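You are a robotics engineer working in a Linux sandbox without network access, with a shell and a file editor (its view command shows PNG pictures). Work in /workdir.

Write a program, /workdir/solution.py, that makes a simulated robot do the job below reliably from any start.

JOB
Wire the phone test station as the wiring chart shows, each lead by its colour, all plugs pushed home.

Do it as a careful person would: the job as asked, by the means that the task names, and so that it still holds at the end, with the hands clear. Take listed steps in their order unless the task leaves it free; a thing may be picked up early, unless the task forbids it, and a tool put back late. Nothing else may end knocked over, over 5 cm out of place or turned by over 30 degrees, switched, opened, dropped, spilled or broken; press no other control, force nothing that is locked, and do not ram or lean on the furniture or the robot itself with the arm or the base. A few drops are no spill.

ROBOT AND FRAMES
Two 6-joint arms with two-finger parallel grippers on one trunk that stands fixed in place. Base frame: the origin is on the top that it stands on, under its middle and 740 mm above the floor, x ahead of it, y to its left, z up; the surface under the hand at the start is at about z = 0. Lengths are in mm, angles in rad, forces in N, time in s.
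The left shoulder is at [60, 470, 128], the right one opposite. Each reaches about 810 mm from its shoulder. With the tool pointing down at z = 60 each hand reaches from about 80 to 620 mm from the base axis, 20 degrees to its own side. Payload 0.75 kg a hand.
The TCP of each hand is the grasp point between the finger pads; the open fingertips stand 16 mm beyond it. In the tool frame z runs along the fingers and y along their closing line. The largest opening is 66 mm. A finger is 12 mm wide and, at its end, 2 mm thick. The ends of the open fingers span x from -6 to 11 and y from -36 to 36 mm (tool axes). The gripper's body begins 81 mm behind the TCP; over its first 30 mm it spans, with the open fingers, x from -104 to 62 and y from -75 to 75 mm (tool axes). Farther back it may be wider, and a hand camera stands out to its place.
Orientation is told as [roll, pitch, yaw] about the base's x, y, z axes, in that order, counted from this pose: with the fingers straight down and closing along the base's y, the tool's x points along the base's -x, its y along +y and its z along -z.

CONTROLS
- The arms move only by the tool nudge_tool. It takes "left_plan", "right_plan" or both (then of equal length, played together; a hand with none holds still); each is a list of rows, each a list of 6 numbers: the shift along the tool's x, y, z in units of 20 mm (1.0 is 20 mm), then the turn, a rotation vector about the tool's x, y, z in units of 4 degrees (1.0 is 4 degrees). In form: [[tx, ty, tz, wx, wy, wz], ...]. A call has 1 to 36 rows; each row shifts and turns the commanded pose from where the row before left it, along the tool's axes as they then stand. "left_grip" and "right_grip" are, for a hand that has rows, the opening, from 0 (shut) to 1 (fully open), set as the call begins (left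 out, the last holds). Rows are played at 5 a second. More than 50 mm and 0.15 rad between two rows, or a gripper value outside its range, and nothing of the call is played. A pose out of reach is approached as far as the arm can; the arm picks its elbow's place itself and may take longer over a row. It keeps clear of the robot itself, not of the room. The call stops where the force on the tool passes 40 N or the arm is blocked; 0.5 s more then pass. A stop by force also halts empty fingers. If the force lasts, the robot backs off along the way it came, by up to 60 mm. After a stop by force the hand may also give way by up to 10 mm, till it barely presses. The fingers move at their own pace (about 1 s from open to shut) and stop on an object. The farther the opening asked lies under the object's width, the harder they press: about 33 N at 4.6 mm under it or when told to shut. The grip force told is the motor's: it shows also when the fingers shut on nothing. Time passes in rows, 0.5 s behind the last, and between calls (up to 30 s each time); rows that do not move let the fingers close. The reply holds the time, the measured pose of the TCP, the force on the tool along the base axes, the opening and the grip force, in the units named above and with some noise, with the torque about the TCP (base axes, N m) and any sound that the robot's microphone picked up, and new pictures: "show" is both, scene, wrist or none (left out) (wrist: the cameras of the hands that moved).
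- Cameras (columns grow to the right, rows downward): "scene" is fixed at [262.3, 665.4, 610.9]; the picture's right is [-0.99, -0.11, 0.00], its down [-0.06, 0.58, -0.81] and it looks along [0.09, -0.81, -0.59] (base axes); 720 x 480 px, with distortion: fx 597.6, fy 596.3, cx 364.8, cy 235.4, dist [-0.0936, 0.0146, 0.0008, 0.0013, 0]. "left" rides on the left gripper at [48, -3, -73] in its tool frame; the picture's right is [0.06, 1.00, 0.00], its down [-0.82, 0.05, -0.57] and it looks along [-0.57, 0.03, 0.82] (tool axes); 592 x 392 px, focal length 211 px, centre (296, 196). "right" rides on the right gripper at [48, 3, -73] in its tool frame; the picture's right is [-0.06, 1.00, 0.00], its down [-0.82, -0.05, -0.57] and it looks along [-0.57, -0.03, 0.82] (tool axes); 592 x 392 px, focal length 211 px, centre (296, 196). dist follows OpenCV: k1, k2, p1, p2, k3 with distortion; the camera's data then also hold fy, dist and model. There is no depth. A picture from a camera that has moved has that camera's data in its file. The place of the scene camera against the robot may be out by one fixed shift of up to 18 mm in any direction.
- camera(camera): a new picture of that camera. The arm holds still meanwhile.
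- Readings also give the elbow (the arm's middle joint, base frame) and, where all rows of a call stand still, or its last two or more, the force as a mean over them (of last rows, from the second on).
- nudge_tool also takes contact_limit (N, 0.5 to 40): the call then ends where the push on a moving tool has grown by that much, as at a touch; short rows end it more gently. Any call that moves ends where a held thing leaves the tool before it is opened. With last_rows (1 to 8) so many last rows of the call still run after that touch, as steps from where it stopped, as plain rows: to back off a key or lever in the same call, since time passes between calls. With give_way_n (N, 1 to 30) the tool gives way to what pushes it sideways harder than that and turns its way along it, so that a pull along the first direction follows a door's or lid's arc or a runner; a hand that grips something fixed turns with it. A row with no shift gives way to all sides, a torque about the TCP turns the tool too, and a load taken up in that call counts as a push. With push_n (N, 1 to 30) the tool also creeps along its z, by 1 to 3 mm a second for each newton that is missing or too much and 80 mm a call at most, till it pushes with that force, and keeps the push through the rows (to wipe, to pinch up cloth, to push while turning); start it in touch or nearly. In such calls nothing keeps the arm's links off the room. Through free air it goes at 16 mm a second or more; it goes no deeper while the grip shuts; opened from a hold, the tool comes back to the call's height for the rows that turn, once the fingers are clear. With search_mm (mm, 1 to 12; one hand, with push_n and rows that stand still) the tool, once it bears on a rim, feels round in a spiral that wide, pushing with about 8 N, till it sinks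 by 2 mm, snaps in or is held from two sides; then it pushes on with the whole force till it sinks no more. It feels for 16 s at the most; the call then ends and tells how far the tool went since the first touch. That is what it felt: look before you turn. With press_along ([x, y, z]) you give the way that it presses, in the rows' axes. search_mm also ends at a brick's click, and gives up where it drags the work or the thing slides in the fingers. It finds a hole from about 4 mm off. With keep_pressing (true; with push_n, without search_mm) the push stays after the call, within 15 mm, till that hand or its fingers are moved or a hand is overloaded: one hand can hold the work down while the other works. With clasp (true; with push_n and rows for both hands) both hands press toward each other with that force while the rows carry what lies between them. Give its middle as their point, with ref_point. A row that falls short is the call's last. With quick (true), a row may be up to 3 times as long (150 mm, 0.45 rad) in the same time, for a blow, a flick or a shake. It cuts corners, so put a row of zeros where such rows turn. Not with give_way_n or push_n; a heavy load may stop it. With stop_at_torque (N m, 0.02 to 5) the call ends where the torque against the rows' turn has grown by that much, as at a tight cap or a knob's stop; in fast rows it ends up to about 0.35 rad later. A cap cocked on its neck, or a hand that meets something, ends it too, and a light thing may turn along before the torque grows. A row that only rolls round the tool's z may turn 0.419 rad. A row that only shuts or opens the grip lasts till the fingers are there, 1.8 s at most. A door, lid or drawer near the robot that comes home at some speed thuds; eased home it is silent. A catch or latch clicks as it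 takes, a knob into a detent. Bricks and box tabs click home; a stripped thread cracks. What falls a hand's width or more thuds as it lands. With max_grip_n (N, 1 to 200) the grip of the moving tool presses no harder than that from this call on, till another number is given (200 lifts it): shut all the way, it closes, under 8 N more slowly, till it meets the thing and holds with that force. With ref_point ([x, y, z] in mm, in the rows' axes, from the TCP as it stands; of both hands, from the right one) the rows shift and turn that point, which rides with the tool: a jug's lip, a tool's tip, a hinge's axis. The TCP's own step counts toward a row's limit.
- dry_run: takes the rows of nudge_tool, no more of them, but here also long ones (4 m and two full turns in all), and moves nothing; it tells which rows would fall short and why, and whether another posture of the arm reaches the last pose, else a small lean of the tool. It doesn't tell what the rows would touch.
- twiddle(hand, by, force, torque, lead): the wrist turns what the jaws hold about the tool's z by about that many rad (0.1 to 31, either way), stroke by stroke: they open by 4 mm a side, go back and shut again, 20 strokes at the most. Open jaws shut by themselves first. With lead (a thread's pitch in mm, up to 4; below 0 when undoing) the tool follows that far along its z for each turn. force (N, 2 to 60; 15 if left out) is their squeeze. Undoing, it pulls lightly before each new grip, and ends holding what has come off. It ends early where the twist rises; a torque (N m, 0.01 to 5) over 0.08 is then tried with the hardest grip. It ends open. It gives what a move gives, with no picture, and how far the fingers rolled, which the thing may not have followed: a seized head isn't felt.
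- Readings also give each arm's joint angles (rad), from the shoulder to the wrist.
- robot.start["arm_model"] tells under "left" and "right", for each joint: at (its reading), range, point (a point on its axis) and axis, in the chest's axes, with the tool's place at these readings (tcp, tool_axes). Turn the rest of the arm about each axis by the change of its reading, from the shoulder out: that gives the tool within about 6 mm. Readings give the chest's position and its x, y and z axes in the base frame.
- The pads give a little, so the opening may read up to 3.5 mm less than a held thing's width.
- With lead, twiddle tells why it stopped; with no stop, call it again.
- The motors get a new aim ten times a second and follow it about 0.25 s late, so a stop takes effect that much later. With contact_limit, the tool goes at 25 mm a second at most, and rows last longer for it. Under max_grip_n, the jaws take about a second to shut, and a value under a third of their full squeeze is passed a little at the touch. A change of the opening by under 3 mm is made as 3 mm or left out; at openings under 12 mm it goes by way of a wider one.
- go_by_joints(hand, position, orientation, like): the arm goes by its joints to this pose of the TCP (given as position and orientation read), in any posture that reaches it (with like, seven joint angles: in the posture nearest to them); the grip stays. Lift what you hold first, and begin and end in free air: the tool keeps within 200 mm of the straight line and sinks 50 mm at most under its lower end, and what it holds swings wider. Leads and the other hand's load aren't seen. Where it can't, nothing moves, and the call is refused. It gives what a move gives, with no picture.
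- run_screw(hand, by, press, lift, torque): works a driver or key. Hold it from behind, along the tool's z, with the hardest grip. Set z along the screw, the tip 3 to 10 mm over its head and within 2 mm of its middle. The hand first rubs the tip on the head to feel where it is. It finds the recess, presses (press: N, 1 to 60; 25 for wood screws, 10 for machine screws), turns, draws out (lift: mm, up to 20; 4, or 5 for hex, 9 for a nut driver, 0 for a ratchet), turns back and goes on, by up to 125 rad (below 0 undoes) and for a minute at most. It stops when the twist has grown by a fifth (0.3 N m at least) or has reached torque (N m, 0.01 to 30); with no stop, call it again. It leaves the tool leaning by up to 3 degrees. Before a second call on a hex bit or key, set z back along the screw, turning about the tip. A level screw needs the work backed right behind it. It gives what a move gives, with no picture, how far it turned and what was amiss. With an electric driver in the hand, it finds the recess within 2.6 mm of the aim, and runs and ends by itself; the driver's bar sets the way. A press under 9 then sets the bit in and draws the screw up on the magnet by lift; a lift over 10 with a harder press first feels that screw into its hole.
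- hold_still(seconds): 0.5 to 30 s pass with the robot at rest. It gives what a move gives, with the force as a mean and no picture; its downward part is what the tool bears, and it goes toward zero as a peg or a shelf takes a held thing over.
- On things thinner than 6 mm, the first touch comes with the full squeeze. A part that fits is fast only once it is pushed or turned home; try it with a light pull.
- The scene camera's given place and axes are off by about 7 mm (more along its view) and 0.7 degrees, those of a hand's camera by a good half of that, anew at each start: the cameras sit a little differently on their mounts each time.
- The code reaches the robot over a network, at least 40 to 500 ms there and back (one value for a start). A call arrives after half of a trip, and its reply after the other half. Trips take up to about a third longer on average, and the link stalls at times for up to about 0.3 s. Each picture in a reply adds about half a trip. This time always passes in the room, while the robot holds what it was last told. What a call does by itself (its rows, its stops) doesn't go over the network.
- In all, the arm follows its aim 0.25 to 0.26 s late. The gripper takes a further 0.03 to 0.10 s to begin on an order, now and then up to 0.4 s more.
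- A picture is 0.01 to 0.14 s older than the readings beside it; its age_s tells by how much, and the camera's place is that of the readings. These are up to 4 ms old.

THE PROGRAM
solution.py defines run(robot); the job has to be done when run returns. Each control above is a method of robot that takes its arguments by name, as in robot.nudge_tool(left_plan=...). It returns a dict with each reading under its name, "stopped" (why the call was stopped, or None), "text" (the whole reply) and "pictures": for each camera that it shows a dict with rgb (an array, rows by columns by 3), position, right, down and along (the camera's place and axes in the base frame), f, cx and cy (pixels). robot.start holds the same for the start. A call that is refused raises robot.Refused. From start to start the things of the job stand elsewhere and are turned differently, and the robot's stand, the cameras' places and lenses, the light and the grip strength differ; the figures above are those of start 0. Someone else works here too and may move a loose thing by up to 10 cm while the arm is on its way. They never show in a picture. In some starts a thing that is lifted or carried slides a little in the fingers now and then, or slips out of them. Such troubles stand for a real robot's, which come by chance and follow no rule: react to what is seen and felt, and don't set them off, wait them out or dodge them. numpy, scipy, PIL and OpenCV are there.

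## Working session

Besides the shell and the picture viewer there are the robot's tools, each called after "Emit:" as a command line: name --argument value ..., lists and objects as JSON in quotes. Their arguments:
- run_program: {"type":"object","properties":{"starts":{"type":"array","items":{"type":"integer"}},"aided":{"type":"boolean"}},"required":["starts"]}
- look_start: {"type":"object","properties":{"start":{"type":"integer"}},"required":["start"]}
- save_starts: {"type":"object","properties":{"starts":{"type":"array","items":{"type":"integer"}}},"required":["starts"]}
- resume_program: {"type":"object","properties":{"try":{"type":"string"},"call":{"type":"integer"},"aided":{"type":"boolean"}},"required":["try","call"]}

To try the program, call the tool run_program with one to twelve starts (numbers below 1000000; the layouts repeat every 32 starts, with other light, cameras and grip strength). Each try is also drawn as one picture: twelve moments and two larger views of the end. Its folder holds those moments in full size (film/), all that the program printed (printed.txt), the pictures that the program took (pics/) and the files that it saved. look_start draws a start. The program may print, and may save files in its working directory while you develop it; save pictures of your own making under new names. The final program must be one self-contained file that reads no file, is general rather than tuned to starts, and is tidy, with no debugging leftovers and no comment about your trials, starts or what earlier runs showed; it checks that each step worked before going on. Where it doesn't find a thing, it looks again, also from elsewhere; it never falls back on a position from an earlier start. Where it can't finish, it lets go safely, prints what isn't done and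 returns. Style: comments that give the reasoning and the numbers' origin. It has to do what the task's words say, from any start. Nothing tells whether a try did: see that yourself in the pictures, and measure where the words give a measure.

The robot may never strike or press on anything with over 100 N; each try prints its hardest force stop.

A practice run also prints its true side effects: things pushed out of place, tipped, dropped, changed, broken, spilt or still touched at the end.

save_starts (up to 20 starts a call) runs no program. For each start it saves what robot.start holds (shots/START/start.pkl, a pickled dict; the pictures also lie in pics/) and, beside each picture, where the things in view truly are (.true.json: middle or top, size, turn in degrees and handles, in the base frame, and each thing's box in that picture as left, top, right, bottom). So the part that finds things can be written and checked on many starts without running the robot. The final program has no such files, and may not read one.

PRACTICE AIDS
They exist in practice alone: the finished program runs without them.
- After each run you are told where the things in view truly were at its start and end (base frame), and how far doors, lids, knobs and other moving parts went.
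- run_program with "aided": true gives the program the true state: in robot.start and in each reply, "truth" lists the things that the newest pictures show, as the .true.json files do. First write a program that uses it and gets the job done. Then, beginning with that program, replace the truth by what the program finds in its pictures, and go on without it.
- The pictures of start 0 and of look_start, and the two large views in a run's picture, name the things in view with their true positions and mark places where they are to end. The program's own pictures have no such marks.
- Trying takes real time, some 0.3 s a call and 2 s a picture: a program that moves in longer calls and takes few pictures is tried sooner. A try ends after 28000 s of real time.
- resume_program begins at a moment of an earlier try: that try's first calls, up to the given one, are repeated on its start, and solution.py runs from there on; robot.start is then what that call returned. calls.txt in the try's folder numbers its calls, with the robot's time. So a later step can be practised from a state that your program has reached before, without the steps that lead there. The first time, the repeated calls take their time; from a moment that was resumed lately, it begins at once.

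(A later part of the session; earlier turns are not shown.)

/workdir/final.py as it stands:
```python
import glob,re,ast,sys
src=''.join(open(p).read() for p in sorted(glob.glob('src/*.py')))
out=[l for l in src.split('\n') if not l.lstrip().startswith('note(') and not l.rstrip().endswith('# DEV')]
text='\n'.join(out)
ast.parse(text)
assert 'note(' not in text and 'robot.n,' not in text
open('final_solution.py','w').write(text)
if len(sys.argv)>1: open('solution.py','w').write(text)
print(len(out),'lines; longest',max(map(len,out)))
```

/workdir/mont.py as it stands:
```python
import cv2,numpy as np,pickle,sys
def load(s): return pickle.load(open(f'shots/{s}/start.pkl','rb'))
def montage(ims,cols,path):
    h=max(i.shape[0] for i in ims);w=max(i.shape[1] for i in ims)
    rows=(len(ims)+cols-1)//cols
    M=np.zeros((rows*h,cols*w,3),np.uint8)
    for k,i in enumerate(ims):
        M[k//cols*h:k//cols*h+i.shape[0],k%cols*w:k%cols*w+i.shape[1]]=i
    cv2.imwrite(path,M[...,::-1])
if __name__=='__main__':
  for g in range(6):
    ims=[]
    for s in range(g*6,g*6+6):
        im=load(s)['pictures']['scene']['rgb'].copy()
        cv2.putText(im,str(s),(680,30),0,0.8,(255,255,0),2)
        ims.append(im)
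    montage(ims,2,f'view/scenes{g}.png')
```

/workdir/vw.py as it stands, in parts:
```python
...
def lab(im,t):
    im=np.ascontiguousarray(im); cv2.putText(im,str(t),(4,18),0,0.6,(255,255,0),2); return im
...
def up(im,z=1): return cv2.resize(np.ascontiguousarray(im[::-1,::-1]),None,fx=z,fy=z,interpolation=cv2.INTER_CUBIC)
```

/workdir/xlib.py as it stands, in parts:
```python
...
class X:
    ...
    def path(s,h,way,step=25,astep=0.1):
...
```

View /workdir/runs/048_start536/film.png

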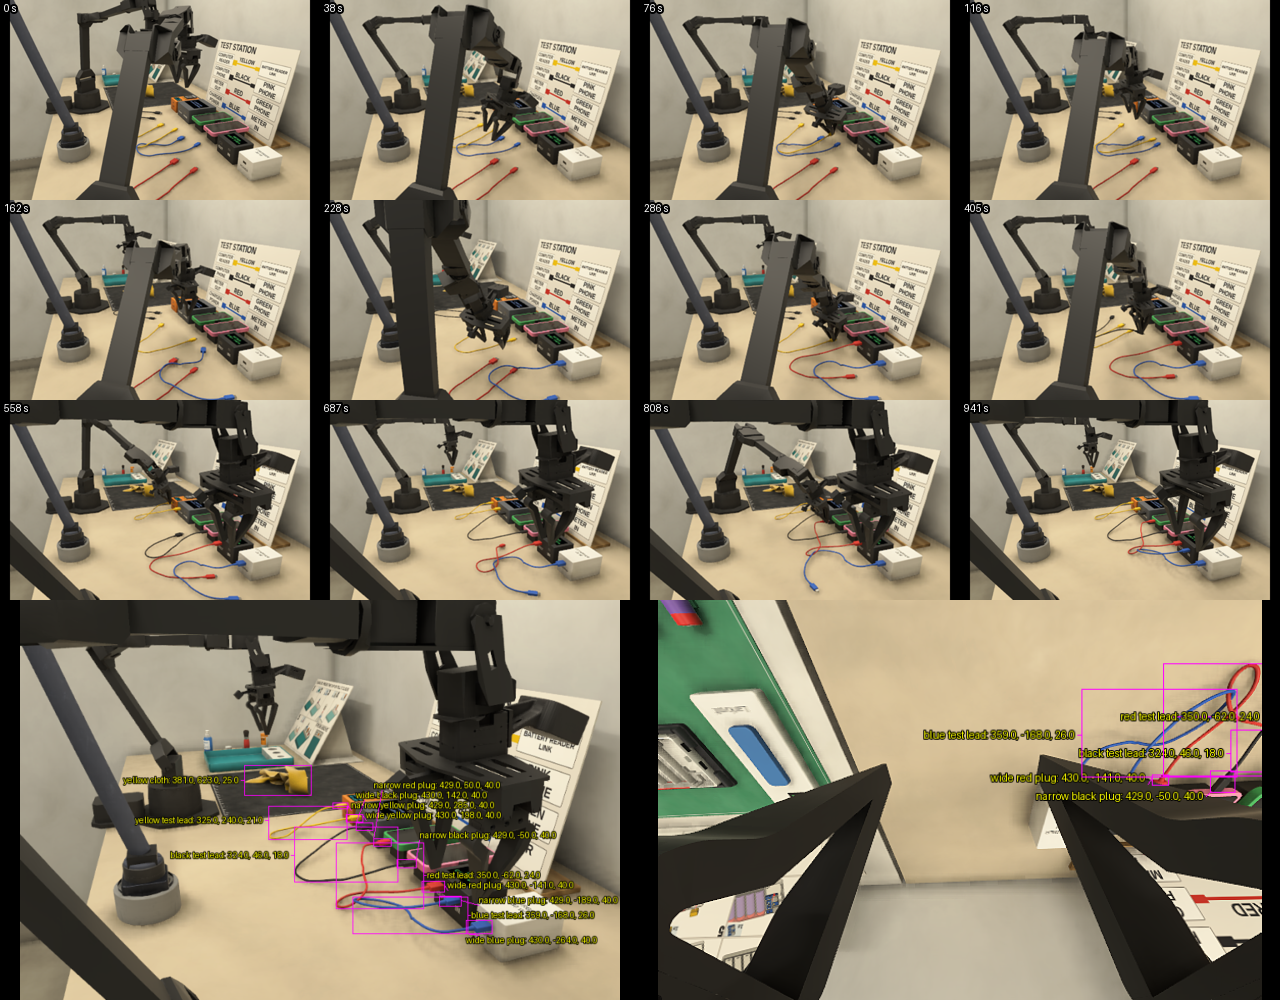

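```bash
cd /workdir && python3 final.py x && grep -n "note\|DEV\b\|truth\|open(" solution.py; python3 -c "
import numpy as np
r=np.random.default_rng(5); L=r.permutation(32); print([int(32*r.integers(100,30000)+l) for l in L]); print(L)"
```

```text
2188 lines; longest 120
[867709, 262921, 349090, 844839, 182039, 64664, 360939, 653030, 120172, 835697, 329507, 220699, 524159, 859955, 848953, 837716, 296417, 20912, 747738, 680158, 740882, 4324, 39452, 484815, 323882, 421005, 894262, 197664, 508357, 314101, 285422, 774568]
[29  9  2  7 23 24 11  6 12 17  3 27 31 19 25 20  1 16 26 30 18  4 28 15
 10 13 22  0  5 21 14  8]
```

Emit:
run_program --starts '[867709,262921,349090,844839,182039,64664,360939,653030,120172,835697,329507,220699]'

```text
start 867709: the program ran to its end; ended at 798 s after 386 calls; force stops 0; side effects: none; picture: runs/049_start867709/film.png
truly, at the start (base frame, mm): yellow test lead middle [118.0, 81.0, 2.0]; wide yellow plug middle [235.0, 114.0, 5.0], turned -94.0 degrees; narrow yellow plug middle [232.0, 44.0, 4.0], turned -91.0 degrees; black test lead middle [131.0, 165.0, 2.0]; wide black plug middle [237.0, 224.0, 5.0], turned -77.0 degrees; narrow black plug middle [252.0, 156.0, 4.0], turned -79.0 degrees; red test lead middle [101.0, -133.0, 2.0]; wide red plug middle [201.0, -60.0, 5.0], turned -71.0 degrees; narrow red plug middle [219.0, -128.0, 4.0], turned -73.0 degrees; blue test lead middle [143.0, -58.0, 3.0]; wide blue plug middle [256.0, -16.0, 5.0], turned -85.0 degrees; narrow blue plug middle [261.0, -85.0, 4.0], turned -85.0 degrees; wiring chart middle [535.0, -21.0, 162.0], turned -93.0 degrees
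truly, at the end (base frame, mm): yellow test lead middle [226.0, 242.0, 22.0]; wide yellow plug middle [330.0, 198.0, 40.0], turned -90.0 degrees; narrow yellow plug middle [329.0, 285.0, 40.0], turned -90.0 degrees; black test lead middle [224.0, 45.0, 19.0]; wide black plug middle [330.0, 142.0, 40.0], turned -90.0 degrees; narrow black plug middle [329.0, -50.0, 40.0], turned -90.0 degrees; red test lead middle [244.0, -48.0, 24.0]; wide red plug middle [330.0, -141.0, 40.0], turned -91.0 degrees; narrow red plug middle [329.0, 50.0, 40.0], turned -90.0 degrees; blue test lead middle [226.0, -240.0, 12.0]; wide blue plug middle [330.0, -265.0, 40.0], turned -91.0 degrees; narrow blue plug middle [326.0, -195.0, 32.0], turned -72.0 degrees; yellow cloth middle [282.0, 623.0, 25.0], its own corners [[323.0, 511.0, 3.0], [307.0, 619.0, 11.0], [169.0, 698.0, 3.0], [367.0, 687.0, 3.0]], 27% lying open
Not done: the blue lead isn't seen to be home in meter IN.

start 262921: the program ran to its end; ended at 612 s after 297 calls; force stops 0; side effects: none; picture: runs/049_start262921/film.png
truly, at the start (base frame, mm): yellow test lead middle [127.0, 196.0, 2.0]; wide yellow plug middle [247.0, 178.0, 5.0], turned -115.0 degrees; narrow yellow plug middle [216.0, 116.0, 4.0], turned -115.0 degrees; black test lead middle [144.0, 282.0, 2.0]; wide black plug middle [263.0, 306.0, 5.0], turned -95.0 degrees; narrow black plug middle [255.0, 237.0, 4.0], turned -95.0 degrees; red test lead middle [182.0, -106.0, 2.0]; wide red plug middle [299.0, -75.0, 5.0], turned -92.0 degrees; narrow red plug middle [296.0, -144.0, 4.0], turned -92.0 degrees; blue test lead middle [182.0, 72.0, 2.0]; wide blue plug middle [303.0, 98.0, 5.0], turned -97.0 degrees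; narrow blue plug middle [293.0, 29.0, 4.0], turned -97.0 degrees; wiring chart middle [550.0, 128.0, 162.0], turned -88.0 degrees; yellow cloth middle [282.0, 673.0, 25.0], its own corners [[323.0, 561.0, 3.0], [307.0, 669.0, 11.0], [169.0, 748.0, 3.0], [367.0, 737.0, 3.0]], 27% lying open; power bank shell middle [265.0, -825.0, 17.0], turned 0.0 degrees
truly, at the end (base frame, mm): yellow test lead middle [226.0, 293.0, 22.0]; wide yellow plug middle [330.0, 248.0, 40.0], turned -90.0 degrees; narrow yellow plug middle [329.0, 335.0, 40.0], turned -90.0 degrees; black test lead middle [224.0, 96.0, 20.0]; wide black plug middle [330.0, 192.0, 40.0], turned -90.0 degrees; narrow black plug middle [329.0, 0.0, 40.0], turned -90.0 degrees; red test lead middle [242.0, 4.0, 29.0]; wide red plug middle [330.0, -91.0, 40.0], turned -91.0 degrees; narrow red plug middle [329.0, 100.0, 40.0], turned -90.0 degrees; blue test lead middle [225.0, -182.0, 21.0]; wide blue plug middle [330.0, -215.0, 40.0], turned -91.0 degrees; narrow blue plug middle [329.0, -139.0, 40.0], turned -90.0 degrees; wiring chart middle [550.0, 128.0, 162.0], turned -88.0 degrees

start 349090: the program ran to its end; ended at 708 s after 330 calls; force stops 0; side effects: none; picture: runs/049_start349090/film.png
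truly, at the start (base frame, mm): yellow test lead middle [181.0, 147.0, 2.0]; wide yellow plug middle [302.0, 162.0, 5.0], turned -100.0 degrees; narrow yellow plug middle [288.0, 93.0, 4.0], turned -100.0 degrees; black test lead middle [168.0, 281.0, 2.0]; wide black plug middle [288.0, 299.0, 5.0], turned -98.0 degrees; narrow black plug middle [277.0, 230.0, 4.0], turned -98.0 degrees; red test lead middle [129.0, -288.0, 2.0]; wide red plug middle [203.0, -192.0, 5.0], turned -55.0 degrees; narrow red plug middle [243.0, -250.0, 4.0], turned -55.0 degrees; blue test lead middle [185.0, -17.0, 2.0]; wide blue plug middle [297.0, 31.0, 5.0], turned -84.0 degrees; narrow blue plug middle [303.0, -39.0, 4.0], turned -84.0 degrees; wiring chart middle [540.0, -53.0, 162.0], turned -96.0 degrees
truly, at the end (base frame, mm): yellow test lead middle [226.0, 238.0, 23.0]; wide yellow plug middle [330.0, 198.0, 40.0], turned -90.0 degrees; narrow yellow plug middle [329.0, 285.0, 41.0], turned -90.0 degrees; black test lead middle [224.0, 47.0, 20.0]; wide black plug middle [330.0, 142.0, 41.0], turned -89.0 degrees; narrow black plug middle [329.0, -49.0, 40.0], turned -92.0 degrees; red test lead middle [244.0, -48.0, 23.0]; wide red plug middle [330.0, -141.0, 40.0], turned -91.0 degrees; narrow red plug middle [329.0, 50.0, 39.0], turned -91.0 degrees; blue test lead middle [224.0, -226.0, 23.0]; wide blue plug middle [330.0, -265.0, 39.0], turned -90.0 degrees; narrow blue plug middle [329.0, -189.0, 40.0], turned -90.0 degrees

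start 844839: the program ran to its end; ended at 658 s after 308 calls; force stops 0; side effects: none; picture: runs/049_start844839/film.png
truly, at the start (base frame, mm): yellow test lead middle [180.0, 164.0, 2.0]; wide yellow plug middle [298.0, 135.0, 5.0], turned -120.0 degrees; narrow yellow plug middle [262.0, 76.0, 4.0], turned -120.0 degrees; black test lead middle [162.0, 299.0, 2.0]; wide black plug middle [283.0, 299.0, 5.0], turned -107.0 degrees; narrow black plug middle [262.0, 232.0, 4.0], turned -107.0 degrees; red test lead middle [46.0, -215.0, 2.0]; wide red plug middle [137.0, -135.0, 5.0], turned -66.0 degrees; narrow red plug middle [165.0, -200.0, 4.0], turned -66.0 degrees; blue test lead middle [165.0, -74.0, 2.0]; wide blue plug middle [281.0, -39.0, 5.0], turned -90.0 degrees; narrow blue plug middle [280.0, -109.0, 4.0], turned -90.0 degrees; wiring chart middle [576.0, 58.0, 162.0], turned -91.0 degrees
truly, at the end (base frame, mm): yellow test lead middle [226.0, 240.0, 23.0]; wide yellow plug middle [330.0, 198.0, 40.0], turned -91.0 degrees; narrow yellow plug middle [329.0, 285.0, 41.0], turned -90.0 degrees; black test lead middle [224.0, 46.0, 20.0]; wide black plug middle [330.0, 142.0, 40.0], turned -90.0 degrees; narrow black plug middle [329.0, -50.0, 40.0], turned -90.0 degrees; red test lead middle [243.0, -47.0, 29.0]; wide red plug middle [330.0, -141.0, 40.0], turned -91.0 degrees; narrow red plug middle [329.0, 50.0, 41.0], turned -90.0 degrees; blue test lead middle [225.0, -222.0, 20.0]; wide blue plug middle [330.0, -265.0, 40.0], turned -91.0 degrees; narrow blue plug middle [329.0, -189.0, 40.0], turned -90.0 degrees; yellow cloth middle [282.0, 623.0, 25.0], its own corners [[323.0, 511.0, 3.0], [307.0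, 619.0, 11.0], [169.0, 698.0, 3.0], [367.0, 687.0, 3.0]], 27% lying open

start 182039: the program ran to its end; ended at 833 s after 360 calls; force stops 0; side effects: none; picture: runs/049_start182039/film.png
truly, at the start (base frame, mm): yellow test lead middle [64.0, 101.0, 3.0]; wide yellow plug middle [184.0, 77.0, 5.0], turned -118.0 degrees; narrow yellow plug middle [148.0, 16.0, 5.0], turned -118.0 degrees; black test lead middle [108.0, 192.0, 2.0]; wide black plug middle [229.0, 202.0, 5.0], turned -102.0 degrees; narrow black plug middle [213.0, 134.0, 4.0], turned -102.0 degrees; red test lead middle [83.0, -267.0, 2.0]; wide red plug middle [164.0, -177.0, 5.0], turned -59.0 degrees; narrow red plug middle [199.0, -237.0, 4.0], turned -59.0 degrees; blue test lead middle [156.0, 9.0, 2.0]; wide blue plug middle [278.0, 10.0, 5.0], turned -107.0 degrees; narrow blue plug middle [256.0, -57.0, 4.0], turned -107.0 degrees; wiring chart middle [515.0, 5.0, 162.0], turned -95.0 degrees
truly, at the end (base frame, mm): yellow test lead middle [176.0, 191.0, 22.0]; wide yellow plug middle [280.0, 148.0, 40.0], turned -90.0 degrees; narrow yellow plug middle [279.0, 235.0, 40.0], turned -90.0 degrees; black test lead middle [174.0, -5.0, 21.0]; wide black plug middle [280.0, 92.0, 41.0], turned -90.0 degrees; narrow black plug middle [279.0, -100.0, 40.0], turned -90.0 degrees; red test lead middle [195.0, -99.0, 23.0]; wide red plug middle [280.0, -191.0, 40.0], turned -90.0 degrees; narrow red plug middle [279.0, 0.0, 40.0], turned -89.0 degrees; blue test lead middle [180.0, -254.0, 18.0]; wide blue plug middle [280.0, -315.0, 39.0], turned -91.0 degrees; narrow blue plug middle [279.0, -239.0, 40.0], turned -90.0 degrees

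start 64664: the program ran to its end; ended at 829 s after 397 calls; force stops 0; side effects: none; picture: runs/049_start64664/film.png
truly, at the start (base frame, mm): yellow test lead middle [252.0, 36.0, 3.0]; wide yellow plug middle [330.0, 130.0, 5.0], turned -57.0 degrees; narrow yellow plug middle [368.0, 71.0, 4.0], turned -57.0 degrees; black test lead middle [243.0, 307.0, 2.0]; wide black plug middle [360.0, 269.0, 5.0], turned -125.0 degrees; narrow black plug middle [317.0, 214.0, 4.0], turned -125.0 degrees; red test lead middle [204.0, -233.0, 2.0]; wide red plug middle [286.0, -143.0, 5.0], turned -59.0 degrees; narrow red plug middle [321.0, -204.0, 4.0], turned -59.0 degrees; blue test lead middle [272.0, -54.0, 4.0]; wide blue plug middle [363.0, -6.0, 5.0], turned -60.0 degrees; narrow blue plug middle [397.0, -67.0, 4.0], turned -60.0 degrees; wiring chart middle [659.0, 72.0, 162.0], turned -92.0 degrees
truly, at the end (base frame, mm): yellow test lead middle [326.0, 241.0, 22.0]; wide yellow plug middle [430.0, 198.0, 40.0], turned -90.0 degrees; narrow yellow plug middle [429.0, 285.0, 40.0], turned -90.0 degrees; black test lead middle [324.0, 45.0, 20.0]; wide black plug middle [430.0, 142.0, 40.0], turned -90.0 degrees; narrow black plug middle [429.0, -50.0, 40.0], turned -90.0 degrees; red test lead middle [348.0, -41.0, 30.0]; wide red plug middle [430.0, -141.0, 40.0], turned -91.0 degrees; narrow red plug middle [429.0, 50.0, 41.0], turned -90.0 degrees; blue test lead middle [366.0, -176.0, 20.0]; wide blue plug middle [430.0, -265.0, 39.0], turned -91.0 degrees; narrow blue plug middle [429.0, -189.0, 40.0], turned -90.0 degrees; yellow cloth middle [382.0, 623.0, 25.0], its own corners [[423.0, 511.0, 3.0], [407.0, 619.0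, 11.0], [269.0, 698.0, 3.0], [467.0, 687.0, 3.0]], 27% lying open

start 360939: the program ran to its end; ended at 662 s after 319 calls; force stops 0; side effects: none; picture: runs/049_start360939/film.png
truly, at the start (base frame, mm): yellow test lead middle [181.0, 160.0, 2.0]; wide yellow plug middle [297.0, 125.0, 5.0], turned -123.0 degrees; narrow yellow plug middle [258.0, 67.0, 4.0], turned -124.0 degrees; black test lead middle [135.0, 269.0, 2.0]; wide black plug middle [254.0, 295.0, 5.0], turned -94.0 degrees; narrow black plug middle [247.0, 225.0, 4.0], turned -94.0 degrees; red test lead middle [118.0, -177.0, 3.0]; wide red plug middle [236.0, -167.0, 5.0], turned -99.0 degrees; narrow red plug middle [229.0, -229.0, 4.0], turned -102.0 degrees; blue test lead middle [127.0, -91.0, 4.0]; wide blue plug middle [224.0, -19.0, 5.0], turned -69.0 degrees; narrow blue plug middle [248.0, -84.0, 4.0], turned -71.0 degrees; wiring chart middle [534.0, 56.0, 162.0], turned -90.0 degrees; yellow cloth middle [282.0, 623.0, 25.0], its own corners [[323.0, 511.0, 3.0], [307.0, 619.0, 11.0], [169.0, 698.0, 3.0], [367.0, 687.0, 3.0]], 27% lying open
truly, at the end (base frame, mm): yellow test lead middle [225.0, 241.0, 21.0]; wide yellow plug middle [330.0, 198.0, 40.0], turned -90.0 degrees; narrow yellow plug middle [329.0, 285.0, 40.0], turned -90.0 degrees; black test lead middle [224.0, 45.0, 19.0]; wide black plug middle [330.0, 142.0, 40.0], turned -90.0 degrees; narrow black plug middle [329.0, -50.0, 40.0], turned -90.0 degrees; red test lead middle [244.0, -48.0, 24.0]; wide red plug middle [330.0, -141.0, 40.0], turned -92.0 degrees; narrow red plug middle [329.0, 50.0, 39.0], turned -89.0 degrees; blue test lead middle [225.0, -218.0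, 20.0]; wide blue plug middle [330.0, -265.0, 39.0], turned -91.0 degrees; narrow blue plug middle [329.0, -189.0, 39.0], turned -90.0 degrees; yellow cloth middle [282.0, 623.0, 25.0], its own corners [[323.0, 511.0, 3.0], [307.0, 619.0, 11.0], [169.0, 698.0, 3.0], [367.0, 687.0, 3.0]], 27% lying open

start 653030: the program ran to its end; ended at 620 s after 298 calls; force stops 0; side effects: none; picture: runs/049_start653030/film.png
truly, at the start (base frame, mm): yellow test lead middle [172.0, 192.0, 2.0]; wide yellow plug middle [294.0, 184.0, 5.0], turned -110.0 degrees; narrow yellow plug middle [268.0, 119.0, 4.0], turned -110.0 degrees; black test lead middle [159.0, 291.0, 2.0]; wide black plug middle [280.0, 294.0, 5.0], turned -105.0 degrees; narrow black plug middle [261.0, 227.0, 4.0], turned -105.0 degrees; red test lead middle [199.0, -122.0, 2.0]; wide red plug middle [320.0, -111.0, 5.0], turned -101.0 degrees; narrow red plug middle [305.0, -179.0, 4.0], turned -101.0 degrees; blue test lead middle [255.0, 22.0, 2.0]; wide blue plug middle [376.0, 24.0, 5.0], turned -106.0 degrees; narrow blue plug middle [355.0, -43.0, 4.0], turned -106.0 degrees; wiring chart middle [611.0, 11.0, 162.0], turned -93.0 degrees; yellow cloth middle [332.0, 673.0, 25.0], its own corners [[373.0, 561.0, 3.0], [357.0, 669.0, 11.0], [219.0, 748.0, 3.0], [417.0, 737.0, 3.0]], 27% lying open
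truly, at the end (base frame, mm): yellow test lead middle [276.0, 293.0, 22.0]; wide yellow plug middle [380.0, 248.0, 40.0], turned -91.0 degrees; narrow yellow plug middle [379.0, 335.0, 40.0], turned -90.0 degrees; black test lead middle [274.0, 95.0, 20.0]; wide black plug middle [380.0, 192.0, 40.0], turned -90.0 degrees; narrow black plug middle [379.0, 0.0, 40.0], turned -90.0 degrees; red test lead middle [290.0, 7.0, 33.0]; wide red plug middle [380.0, -91.0, 40.0], turned -91.0 degrees; narrow red plug middle [379.0, 100.0, 40.0], turned -90.0 degrees; blue test lead middle [275.0, -170.0, 20.0]; wide blue plug middle [380.0, -215.0, 39.0], turned -91.0 degrees; narrow blue plug middle [379.0, -139.0, 40.0], turned -90.0 degrees

start 120172: the program ran to its end; ended at 765 s after 372 calls; force stops 0; side effects: none; picture: runs/049_start120172/film.png
truly, at the start (base frame, mm): yellow test lead middle [269.0, 45.0, 3.0]; wide yellow plug middle [385.0, 5.0, 5.0], turned -126.0 degrees; narrow yellow plug middle [342.0, -50.0, 4.0], turned -125.0 degrees; black test lead middle [278.0, 125.0, 3.0]; wide black plug middle [368.0, 205.0, 5.0], turned -65.0 degrees; narrow black plug middle [398.0, 142.0, 4.0], turned -65.0 degrees; red test lead middle [165.0, -195.0, 2.0]; wide red plug middle [280.0, -232.0, 5.0], turned -124.0 degrees; narrow red plug middle [240.0, -289.0, 4.0], turned -124.0 degrees; blue test lead middle [217.0, -77.0, 2.0]; wide blue plug middle [335.0, -103.0, 5.0], turned -119.0 degrees; narrow blue plug middle [300.0, -164.0, 4.0], turned -119.0 degrees; wiring chart middle [667.0, -74.0, 162.0], turned -91.0 degrees
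truly, at the end (base frame, mm): yellow test lead middle [325.0, 141.0, 21.0]; wide yellow plug middle [430.0, 98.0, 40.0], turned -90.0 degrees; narrow yellow plug middle [429.0, 185.0, 40.0], turned -90.0 degrees; black test lead middle [324.0, -55.0, 20.0]; wide black plug middle [430.0, 42.0, 40.0], turned -90.0 degrees; narrow black plug middle [429.0, -150.0, 40.0], turned -90.0 degrees; red test lead middle [340.0, -141.0, 34.0]; wide red plug middle [430.0, -241.0, 40.0], turned -90.0 degrees; narrow red plug middle [429.0, -50.0, 40.0], turned -90.0 degrees; blue test lead middle [325.0, -325.0, 20.0]; wide blue plug middle [430.0, -365.0, 40.0], turned -90.0 degrees; narrow blue plug middle [429.0, -289.0, 39.0], turned -90.0 degrees

start 835697: the program ran to its end; ended at 686 s after 331 calls; force stops 0; side effects: none; picture: runs/049_start835697/film.png
truly, at the start (base frame, mm): yellow test lead middle [231.0, 125.0, 3.0]; wide yellow plug middle [336.0, 96.0, 5.0], turned -125.0 degrees; narrow yellow plug middle [329.0, 44.0, 4.0], turned -119.0 degrees; black test lead middle [244.0, 202.0, 3.0]; wide black plug middle [368.0, 218.0, 5.0], turned -94.0 degrees; narrow black plug middle [351.0, 158.0, 4.0], turned -96.0 degrees; red test lead middle [171.0, -107.0, 2.0]; wide red plug middle [292.0, -93.0, 5.0], turned -100.0 degrees; narrow red plug middle [279.0, -161.0, 4.0], turned -100.0 degrees; blue test lead middle [232.0, -104.0, 3.0]; wide blue plug middle [324.0, -43.0, 5.0], turned -60.0 degrees; narrow blue plug middle [358.0, -105.0, 4.0], turned -60.0 degrees; wiring chart middle [670.0, -73.0, 162.0], turned -88.0 degrees
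truly, at the end (base frame, mm): yellow test lead middle [326.0, 195.0, 21.0]; wide yellow plug middle [430.0, 148.0, 40.0], turned -91.0 degrees; narrow yellow plug middle [429.0, 235.0, 40.0], turned -90.0 degrees; black test lead middle [324.0, -4.0, 18.0]; wide black plug middle [430.0, 92.0, 40.0], turned -90.0 degrees; narrow black plug middle [429.0, -100.0, 40.0], turned -90.0 degrees; red test lead middle [344.0, -98.0, 23.0]; wide red plug middle [430.0, -191.0, 40.0], turned -90.0 degrees; narrow red plug middle [429.0, 0.0, 40.0], turned -90.0 degrees; blue test lead middle [325.0, -276.0, 20.0]; wide blue plug middle [430.0, -315.0, 39.0], turned -90.0 degrees; narrow blue plug middle [429.0, -239.0, 40.0], turned -89.0 degrees

start 329507: the program ran to its end; ended at 707 s after 299 calls; force stops 0; side effects: none; picture: runs/049_start329507/film.png
truly, at the start (base frame, mm): yellow test lead middle [97.0, 99.0, 2.0]; wide yellow plug middle [202.0, 161.0, 5.0], turned -76.0 degrees; narrow yellow plug middle [217.0, 92.0, 4.0], turned -76.0 degrees; black test lead middle [159.0, 314.0, 2.0]; wide black plug middle [279.0, 335.0, 5.0], turned -97.0 degrees; narrow black plug middle [269.0, 265.0, 4.0], turned -97.0 degrees; red test lead middle [107.0, -234.0, 2.0]; wide red plug middle [216.0, -181.0, 5.0], turned -81.0 degrees; narrow red plug middle [226.0, -250.0, 4.0], turned -81.0 degrees; blue test lead middle [151.0, -72.0, 2.0]; wide blue plug middle [271.0, -52.0, 5.0], turned -97.0 degrees; narrow blue plug middle [261.0, -121.0, 4.0], turned -97.0 degrees; wiring chart middle [533.0, 94.0, 162.0], turned -91.0 degrees; yellow cloth middle [282.0, 623.0, 25.0], its own corners [[323.0, 511.0, 3.0], [307.0, 619.0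, 11.0], [169.0, 698.0, 3.0], [367.0, 687.0, 3.0]], 27% lying open
truly, at the end (base frame, mm): yellow test lead middle [226.0, 239.0, 23.0]; wide yellow plug middle [330.0, 198.0, 40.0], turned -90.0 degrees; narrow yellow plug middle [329.0, 285.0, 41.0], turned -90.0 degrees; black test lead middle [224.0, 46.0, 19.0]; wide black plug middle [330.0, 142.0, 40.0], turned -90.0 degrees; narrow black plug middle [329.0, -50.0, 40.0], turned -91.0 degrees; red test lead middle [240.0, -47.0, 31.0]; wide red plug middle [330.0, -141.0, 40.0], turned -90.0 degrees; narrow red plug middle [329.0, 50.0, 41.0], turned -90.0 degrees; blue test lead middle [225.0, -227.0, 24.0]; wide blue plug middle [330.0, -265.0, 40.0], turned -91.0 degrees; narrow blue plug middle [329.0, -189.0, 41.0], turned -90.0 degrees; yellow cloth middle [282.0, 623.0, 25.0], its own corners [[323.0, 511.0, 3.0], [307.0, 619.0, 11.0], [169.0, 698.0, 3.0], [367.0, 687.0, 3.0]], 27% lying open; wiring chart middle [533.0, 94.0, 162.0], turned -91.0 degrees

start 220699: the program ran to its end; ended at 626 s after 286 calls; force stops 0; side effects: none; picture: runs/049_start220699/film.png
truly, at the start (base frame, mm): yellow test lead middle [134.0, 40.0, 2.0]; wide yellow plug middle [242.0, 97.0, 5.0], turned -79.0 degrees; narrow yellow plug middle [254.0, 28.0, 4.0], turned -79.0 degrees; black test lead middle [149.0, 189.0, 2.0]; wide black plug middle [265.0, 225.0, 5.0], turned -90.0 degrees; narrow black plug middle [264.0, 155.0, 4.0], turned -90.0 degrees; red test lead middle [116.0, -234.0, 3.0]; wide red plug middle [222.0, -208.0, 5.0], turned -96.0 degrees; narrow red plug middle [239.0, -258.0, 4.0], turned -93.0 degrees; blue test lead middle [141.0, -136.0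, 2.0]; wide blue plug middle [215.0, -38.0, 5.0], turned -54.0 degrees; narrow blue plug middle [253.0, -97.0, 4.0], turned -54.0 degrees; wiring chart middle [551.0, 85.0, 162.0], turned -90.0 degrees; yellow cloth middle [282.0, 623.0, 25.0], its own corners [[323.0, 511.0, 3.0], [307.0, 619.0, 11.0], [169.0, 698.0, 3.0], [367.0, 687.0, 3.0]], 27% lying open
truly, at the end (base frame, mm): yellow test lead middle [225.0, 241.0, 21.0]; wide yellow plug middle [330.0, 198.0, 40.0], turned -90.0 degrees; narrow yellow plug middle [329.0, 285.0, 40.0], turned -90.0 degrees; black test lead middle [224.0, 48.0, 19.0]; wide black plug middle [330.0, 142.0, 39.0], turned -90.0 degrees; narrow black plug middle [329.0, -50.0, 40.0], turned -91.0 degrees; red test lead middle [244.0, -47.0, 23.0]; wide red plug middle [330.0, -141.0, 40.0], turned -92.0 degrees; narrow red plug middle [329.0, 50.0, 39.0], turned -90.0 degrees; blue test lead middle [217.0, -230.0, 21.0]; wide blue plug middle [330.0, -265.0, 40.0], turned 90.0 degrees; narrow blue plug middle [329.0, -189.0, 40.0], turned 90.0 degrees; yellow cloth middle [282.0, 623.0, 25.0], its own corners [[323.0, 511.0, 3.0], [307.0, 619.0, 11.0], [169.0, 698.0, 3.0], [367.0, 687.0, 3.0]], 27% lying open; wiring chart middle [551.0, 85.0, 162.0], turned -90.0 degrees
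```

```bash
cd /workdir; ls runs/049_start867709 | head; ls runs/049_start867709/pics | wc -l; wc runs/049_start867709/calls.txt; sed -n 1,3p runs/049_start867709/calls.txt | cut -c1-400; grep -n "snap\|pop" runs/049_start867709/calls.txt | cut -c1-200; tail -75 runs/049_start867709/calls.txt | cut -c1-170
```

```text
calls.txt
film
film.png
pics
printed.txt
solution.py
324
 386 1544 8724 runs/049_start867709/calls.txt
1 2.5 s nudge_tool
2 5.7 s nudge_tool
3 9.2 s nudge_tool
312 645.7 s nudge_tool
313 649.0 s nudge_tool
314 650.9 s nudge_tool
315 652.3 s nudge_tool
316 653.7 s nudge_tool
317 654.9 s nudge_tool
318 656.3 s nudge_tool
319 658.4 s nudge_tool
320 659.8 s nudge_tool
321 661.4 s nudge_tool
322 664.5 s nudge_tool
323 667.0 s nudge_tool
324 669.0 s nudge_tool
325 670.9 s nudge_tool
326 672.7 s nudge_tool
327 674.8 s nudge_tool
328 678.3 s nudge_tool
329 681.7 s nudge_tool
330 683.8 s nudge_tool
331 685.4 s nudge_tool
332 687.0 s nudge_tool
333 688.9 s nudge_tool
334 692.2 s nudge_tool
335 694.1 s nudge_tool
336 695.5 s nudge_tool
337 697.1 s nudge_tool
338 698.4 s nudge_tool
339 699.8 s nudge_tool
340 701.8 s nudge_tool
341 703.2 s nudge_tool
342 704.9 s nudge_tool
343 707.9 s nudge_tool
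344 710.3 s nudge_tool
345 712.6 s nudge_tool
346 714.5 s nudge_tool
347 716.3 s nudge_tool
348 718.4 s nudge_tool
349 721.8 s nudge_tool
350 725.3 s nudge_tool
351 727.3 s nudge_tool
352 729.0 s nudge_tool
353 730.6 s nudge_tool
354 732.5 s nudge_tool
355 735.8 s nudge_tool
356 737.8 s nudge_tool
357 739.2 s nudge_tool
358 740.8 s nudge_tool
359 742.0 s nudge_tool
360 743.5 s nudge_tool
361 745.5 s nudge_tool
362 747.1 s nudge_tool
363 748.7 s nudge_tool
364 751.8 s nudge_tool
365 754.2 s nudge_tool
366 756.3 s nudge_tool
367 758.1 s nudge_tool
368 759.9 s nudge_tool
369 762.0 s nudge_tool
370 765.4 s nudge_tool
371 768.9 s nudge_tool
372 770.9 s nudge_tool
373 772.6 s nudge_tool
374 774.2 s nudge_tool
375 776.1 s nudge_tool
376 779.4 s nudge_tool
377 781.4 s nudge_tool
378 782.8 s nudge_tool
379 784.4 s nudge_tool
380 785.6 s nudge_tool
381 787.1 s nudge_tool
382 789.1 s nudge_tool
383 790.5 s nudge_tool
384 792.1 s nudge_tool
385 795.2 s nudge_tool
386 797.7 s nudge_tool
```

View /workdir/runs/049_start867709/film.png

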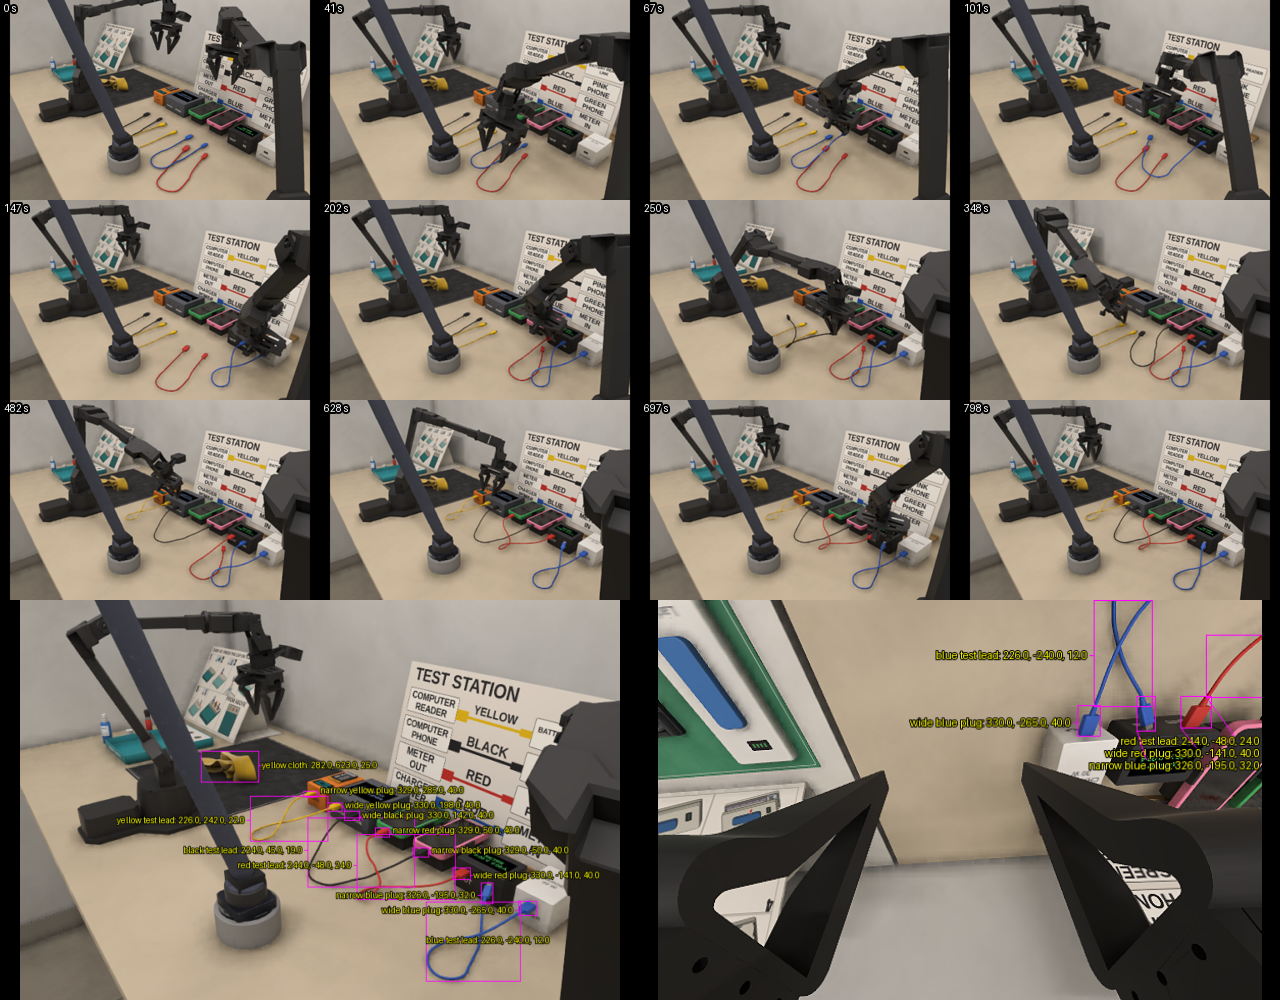

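```bash
cd /workdir && ls runs/049_start867709/film; ls runs/049_start867709/pics | grep png | tail -75 | tr '\n' ' '; cat show.py; sed -n 1,40p vw.py
```

```text
00_0s.png
01_41s.png
02_67s.png
03_101s.png
04_147s.png
05_202s.png
06_250s.png
07_348s.png
08_482s.png
09_628s.png
10_697s.png
11_798s.png
264_left.png 277_right.png 278_right.png 279_right.png 280_right.png 290_right.png 291_right.png 294_right.png 301_right.png 302_right.png 303_right.png 304_right.png 311_right.png 312_right.png 313_right.png 329_left.png 330_left.png 331_left.png 332_left.png 334_right.png 336_right.png 337_right.png 338_right.png 339_right.png 340_right.png 343_right.png 349_right.png 351_left.png 352_left.png 354_left.png 355_left.png 357_right.png 358_right.png 359_right.png 360_right.png 361_right.png 362_right.png 365_right.png 372_right.png 374_left.png 375_left.png 376_left.png 377_left.png 379_right.png 380_right.png 381_right.png 382_right.png 383_right.png 384_right.png 387_right.png 394_right.png 396_left.png 397_left.png 398_left.png 399_left.png 401_right.png 402_right.png 403_right.png 404_right.png 405_right.png 406_right.png 410_right.png 416_right.png 418_left.png 419_left.png 420_left.png 421_left.png 423_right.png 424_right.png 425_right.png 426_right.png 427_right.png 429_right.png 432_right.png 438_right.png import sys
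from off import *
def sheet(run,start,idx,box=None,z=1.0,cols=4,path='view/a.png',gamma=0.7):
    L=log(run,start); ims=[]
    for i in idx:
        if i>=len(L) or not L[i][2].get('pictures'): continue
        im=up(pic(L,i)['rgb'])
        if box: im=im[box[1]:box[3],box[0]:box[2]]
        im=np.uint8((im/255.)**gamma*255)
        ims.append(lab(cv2.resize(im,None,fx=z,fy=z,interpolation=cv2.INTER_CUBIC if z>1 else cv2.INTER_AREA),i))
    montage(ims,cols,path)
if __name__=='__main__':
    a=sys.argv; idx=[]
    for w in a[3].split(','):
        idx+=list(range(int(w.split('-')[0]),int(w.split('-')[1])+1)) if '-' in w else [int(w)]
    if len(a)>4 and a[4]=='c': sheet(int(a[1]),int(a[2]),idx,(216,130,376,290),2.0,4)
    elif len(a)>4 and a[4]=='f': sheet(int(a[1]),int(a[2]),idx,None,1.0,2)
    else: sheet(int(a[1]),int(a[2]),idx,None,0.7,3)
import cv2,numpy as np,pickle,sys
from mont import montage,load
def pics(run):
    L=pickle.load(open(f'runs/{run}/log.pkl','rb'))
    return L
def crop(im,cx,cy,w,h,z):
    im=cv2.getRectSubPix(im,(w,h),(cx,cy))
    return cv2.resize(im,None,fx=z,fy=z,interpolation=cv2.INTER_CUBIC)
def lab(im,t):
    im=np.ascontiguousarray(im); cv2.putText(im,str(t),(4,18),0,0.6,(255,255,0),2); return im
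def camR(p): return np.stack([p['right'],p['down'],p['along']],1)
def proj(p,X):
    Y=(np.asarray(X,float)-p['position'])@camR(p)
    return np.stack([p['cx']+p['f']*Y[...,0]/Y[...,2],p['cy']+p['f']*Y[...,1]/Y[...,2]],-1)
def back(p,u,v,z):
    d=camR(p)@np.array([(u-p['cx'])/p['f'],(v-p['cy'])/p['f'],1])
    return p['position']+d*(z-p['position'][2])/d[2]
import glob,os
def log(run,start=None):
    d=glob.glob(f"/workdir/runs/{int(run):03d}_"+("*" if start is None else f"start{start}"))[0]; out=[]
    with open(d+'/log.pk','rb') as f:
        while True:
            try: out.append(pickle.load(f))
            except EOFError: break
    return out
def pic(L,i,c=None):
    P=L[i][2]['pictures']; p=dict(P[c] if c else P.get('left',P.get('right',P.get('scene'))))
    p['rgb']=cv2.imdecode(p['rgb'],1); return p
def up(im,z=1): return cv2.resize(np.ascontiguousarray(im[::-1,::-1]),None,fx=z,fy=z,interpolation=cv2.INTER_CUBIC)
```

```bash
cd /workdir && cat > sp.py <<'E'
import sys,glob,cv2,numpy as np
from vw import *
# sp.py DIR idxlist [z]: pictures of a final-build run
d=sys.argv[1]; ims=[]; z=float(sys.argv[3]) if len(sys.argv)>3 else 0.7
for i in sys.argv[2].split(','):
    f=glob.glob(f'{d}/pics/{int(i):03d}_*.png')[0]; im=up(cv2.imread(f)[...,::-1])
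    im=np.uint8((im/255.)**0.7*255)
    ims.append(lab(cv2.resize(im,None,fx=z,fy=z,interpolation=cv2.INTER_AREA),i))
montage(ims,3,'view/a.png')
E
python3 sp.py runs/049_start867709 277,280,290,291,313,336,337,338,339,340,343,349; cat runs/049_start867709/pics/338_right.json | head -c 600
```

```text
{"position": [300.9, -168.1, 175.8], "right": [0.0649, 0.9978, -0.0063], "down": [0.9613, -0.0609, 0.269], "along": [0.268, -0.0234, -0.9631], "f": 210.8, "cx": 296.0, "cy": 196.0, "age_s": 0.04}
```

View /workdir/view/a.png

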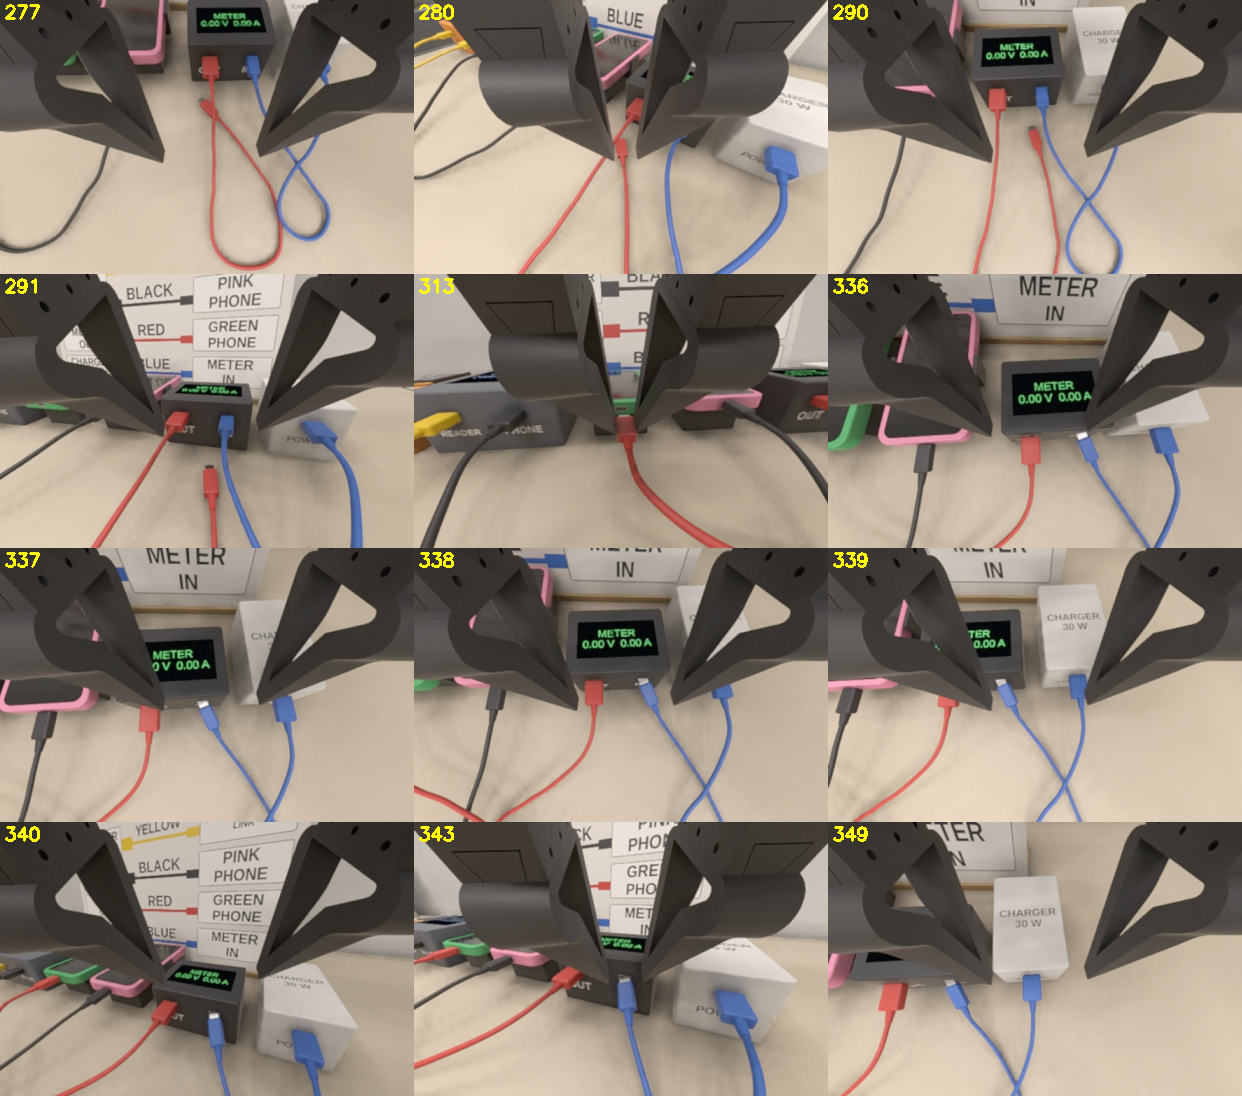

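```bash
cd /workdir && python3 sp.py runs/049_start867709 278,279,294,301,302,303; sed -n '255,300p' runs/049_start867709/calls.txt | tr '\n' ';'
```

```text
255 525.9 s nudge_tool;256 527.8 s nudge_tool;257 531.2 s nudge_tool;258 533.3 s nudge_tool;259 534.7 s nudge_tool;260 536.7 s nudge_tool;261 538.8 s nudge_tool;262 540.8 s nudge_tool;263 542.8 s nudge_tool;264 544.9 s nudge_tool;265 547.1 s nudge_tool;266 549.2 s nudge_tool;267 550.6 s nudge_tool;268 552.6 s nudge_tool;269 554.4 s nudge_tool;270 556.5 s nudge_tool;271 558.5 s nudge_tool;272 560.9 s nudge_tool;273 564.5 s nudge_tool;274 566.6 s nudge_tool;275 568.6 s nudge_tool;276 570.6 s nudge_tool;277 571.9 s nudge_tool;278 573.5 s nudge_tool;279 574.9 s nudge_tool;280 576.6 s nudge_tool;281 580.4 s nudge_tool;282 582.5 s nudge_tool;283 584.3 s nudge_tool;284 586.1 s nudge_tool;285 588.1 s nudge_tool;286 591.6 s nudge_tool;287 595.1 s nudge_tool;288 597.1 s nudge_tool;289 599.0 s nudge_tool;290 600.6 s nudge_tool;291 602.4 s nudge_tool;292 605.7 s nudge_tool;293 607.5 s nudge_tool;294 609.0 s nudge_tool;295 610.4 s nudge_tool;296 611.6 s nudge_tool;297 613.0 s nudge_tool;298 615.2 s nudge_tool;299 616.6 s nudge_tool;300 618.3 s nudge_tool;
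```

View /workdir/view/a.png

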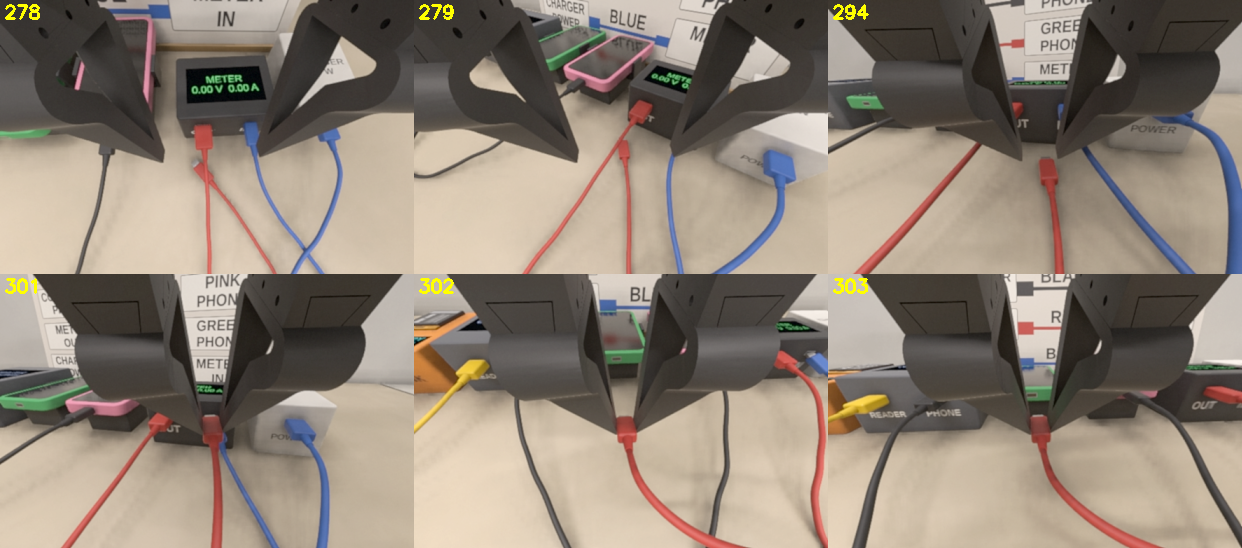

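```bash
cd /workdir && cat devx.py; ls x*.py; python3 - <<'E'
import pickle
s=pickle.load(open('/workdir/shots/0/start.pkl','rb')) if __import__('os').path.exists('/workdir/shots/0/start.pkl') else None
print(s and list(s))
E
grep -n "inspect\|push_again" src/h_job.py
```

```text
# ---- experiment helpers
def deg(g): return np.r_[g[:3], np.degrees(g[3:])]
def resume(robot, run, n):
    with open(f'/workdir/runs/{run}/states.pk', 'rb') as f:
        while True:
            k, s = _pk.load(f)
            if k == n: break
    robot = _Rec(robot); job = _restore(robot, s, robot.start); robot.__dict__['job'] = job
    return job
_resume = resume
def resume(robot, run, n):
    job = _resume(robot, run, n)
    for H in job.hands:
        if not hasattr(H, 'sag'): H.sag = H.lag.mean(0); H.adrift = False
    return job
x1.py
x10.py
x11.py
x12.py
x2.py
x3.py
x4.py
x5.py
x6.py
x7.py
x8.py
x9.py
xa.py
xb.py
xc.py
xlib.py
['stopped', 'text', 't', 'left_position', 'left_orientation', 'left_contact_force', 'left_moment', 'left_gripper_width', 'left_grip_force', 'left_joint angles', 'left_elbow', 'right_position', 'right_orientation', 'right_contact_force', 'right_moment', 'right_gripper_width', 'right_grip_force', 'right_joint angles', 'right_elbow', 'chest position', 'chest axes', 'pictures', 'arm_model']
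675:                    self.inspect(socket, doubtful=True)
872:    def inspect(self, socket, doubtful=False):
885:            note("inspect", self.robot.n, socket.name, round(plug.merit, 2), round(-plugs[-1].pose[0, 3], 1), round(np.degrees(plug.heading)), sight.share(seated), self.world.fit)
900:        self.push_again(plug.at(self.mouth(socket) @ plug.pose), socket)
903:    def push_again(self, plug, socket):
939:                         if socket in self.home and self.attempt(self.inspect, socket)]
```

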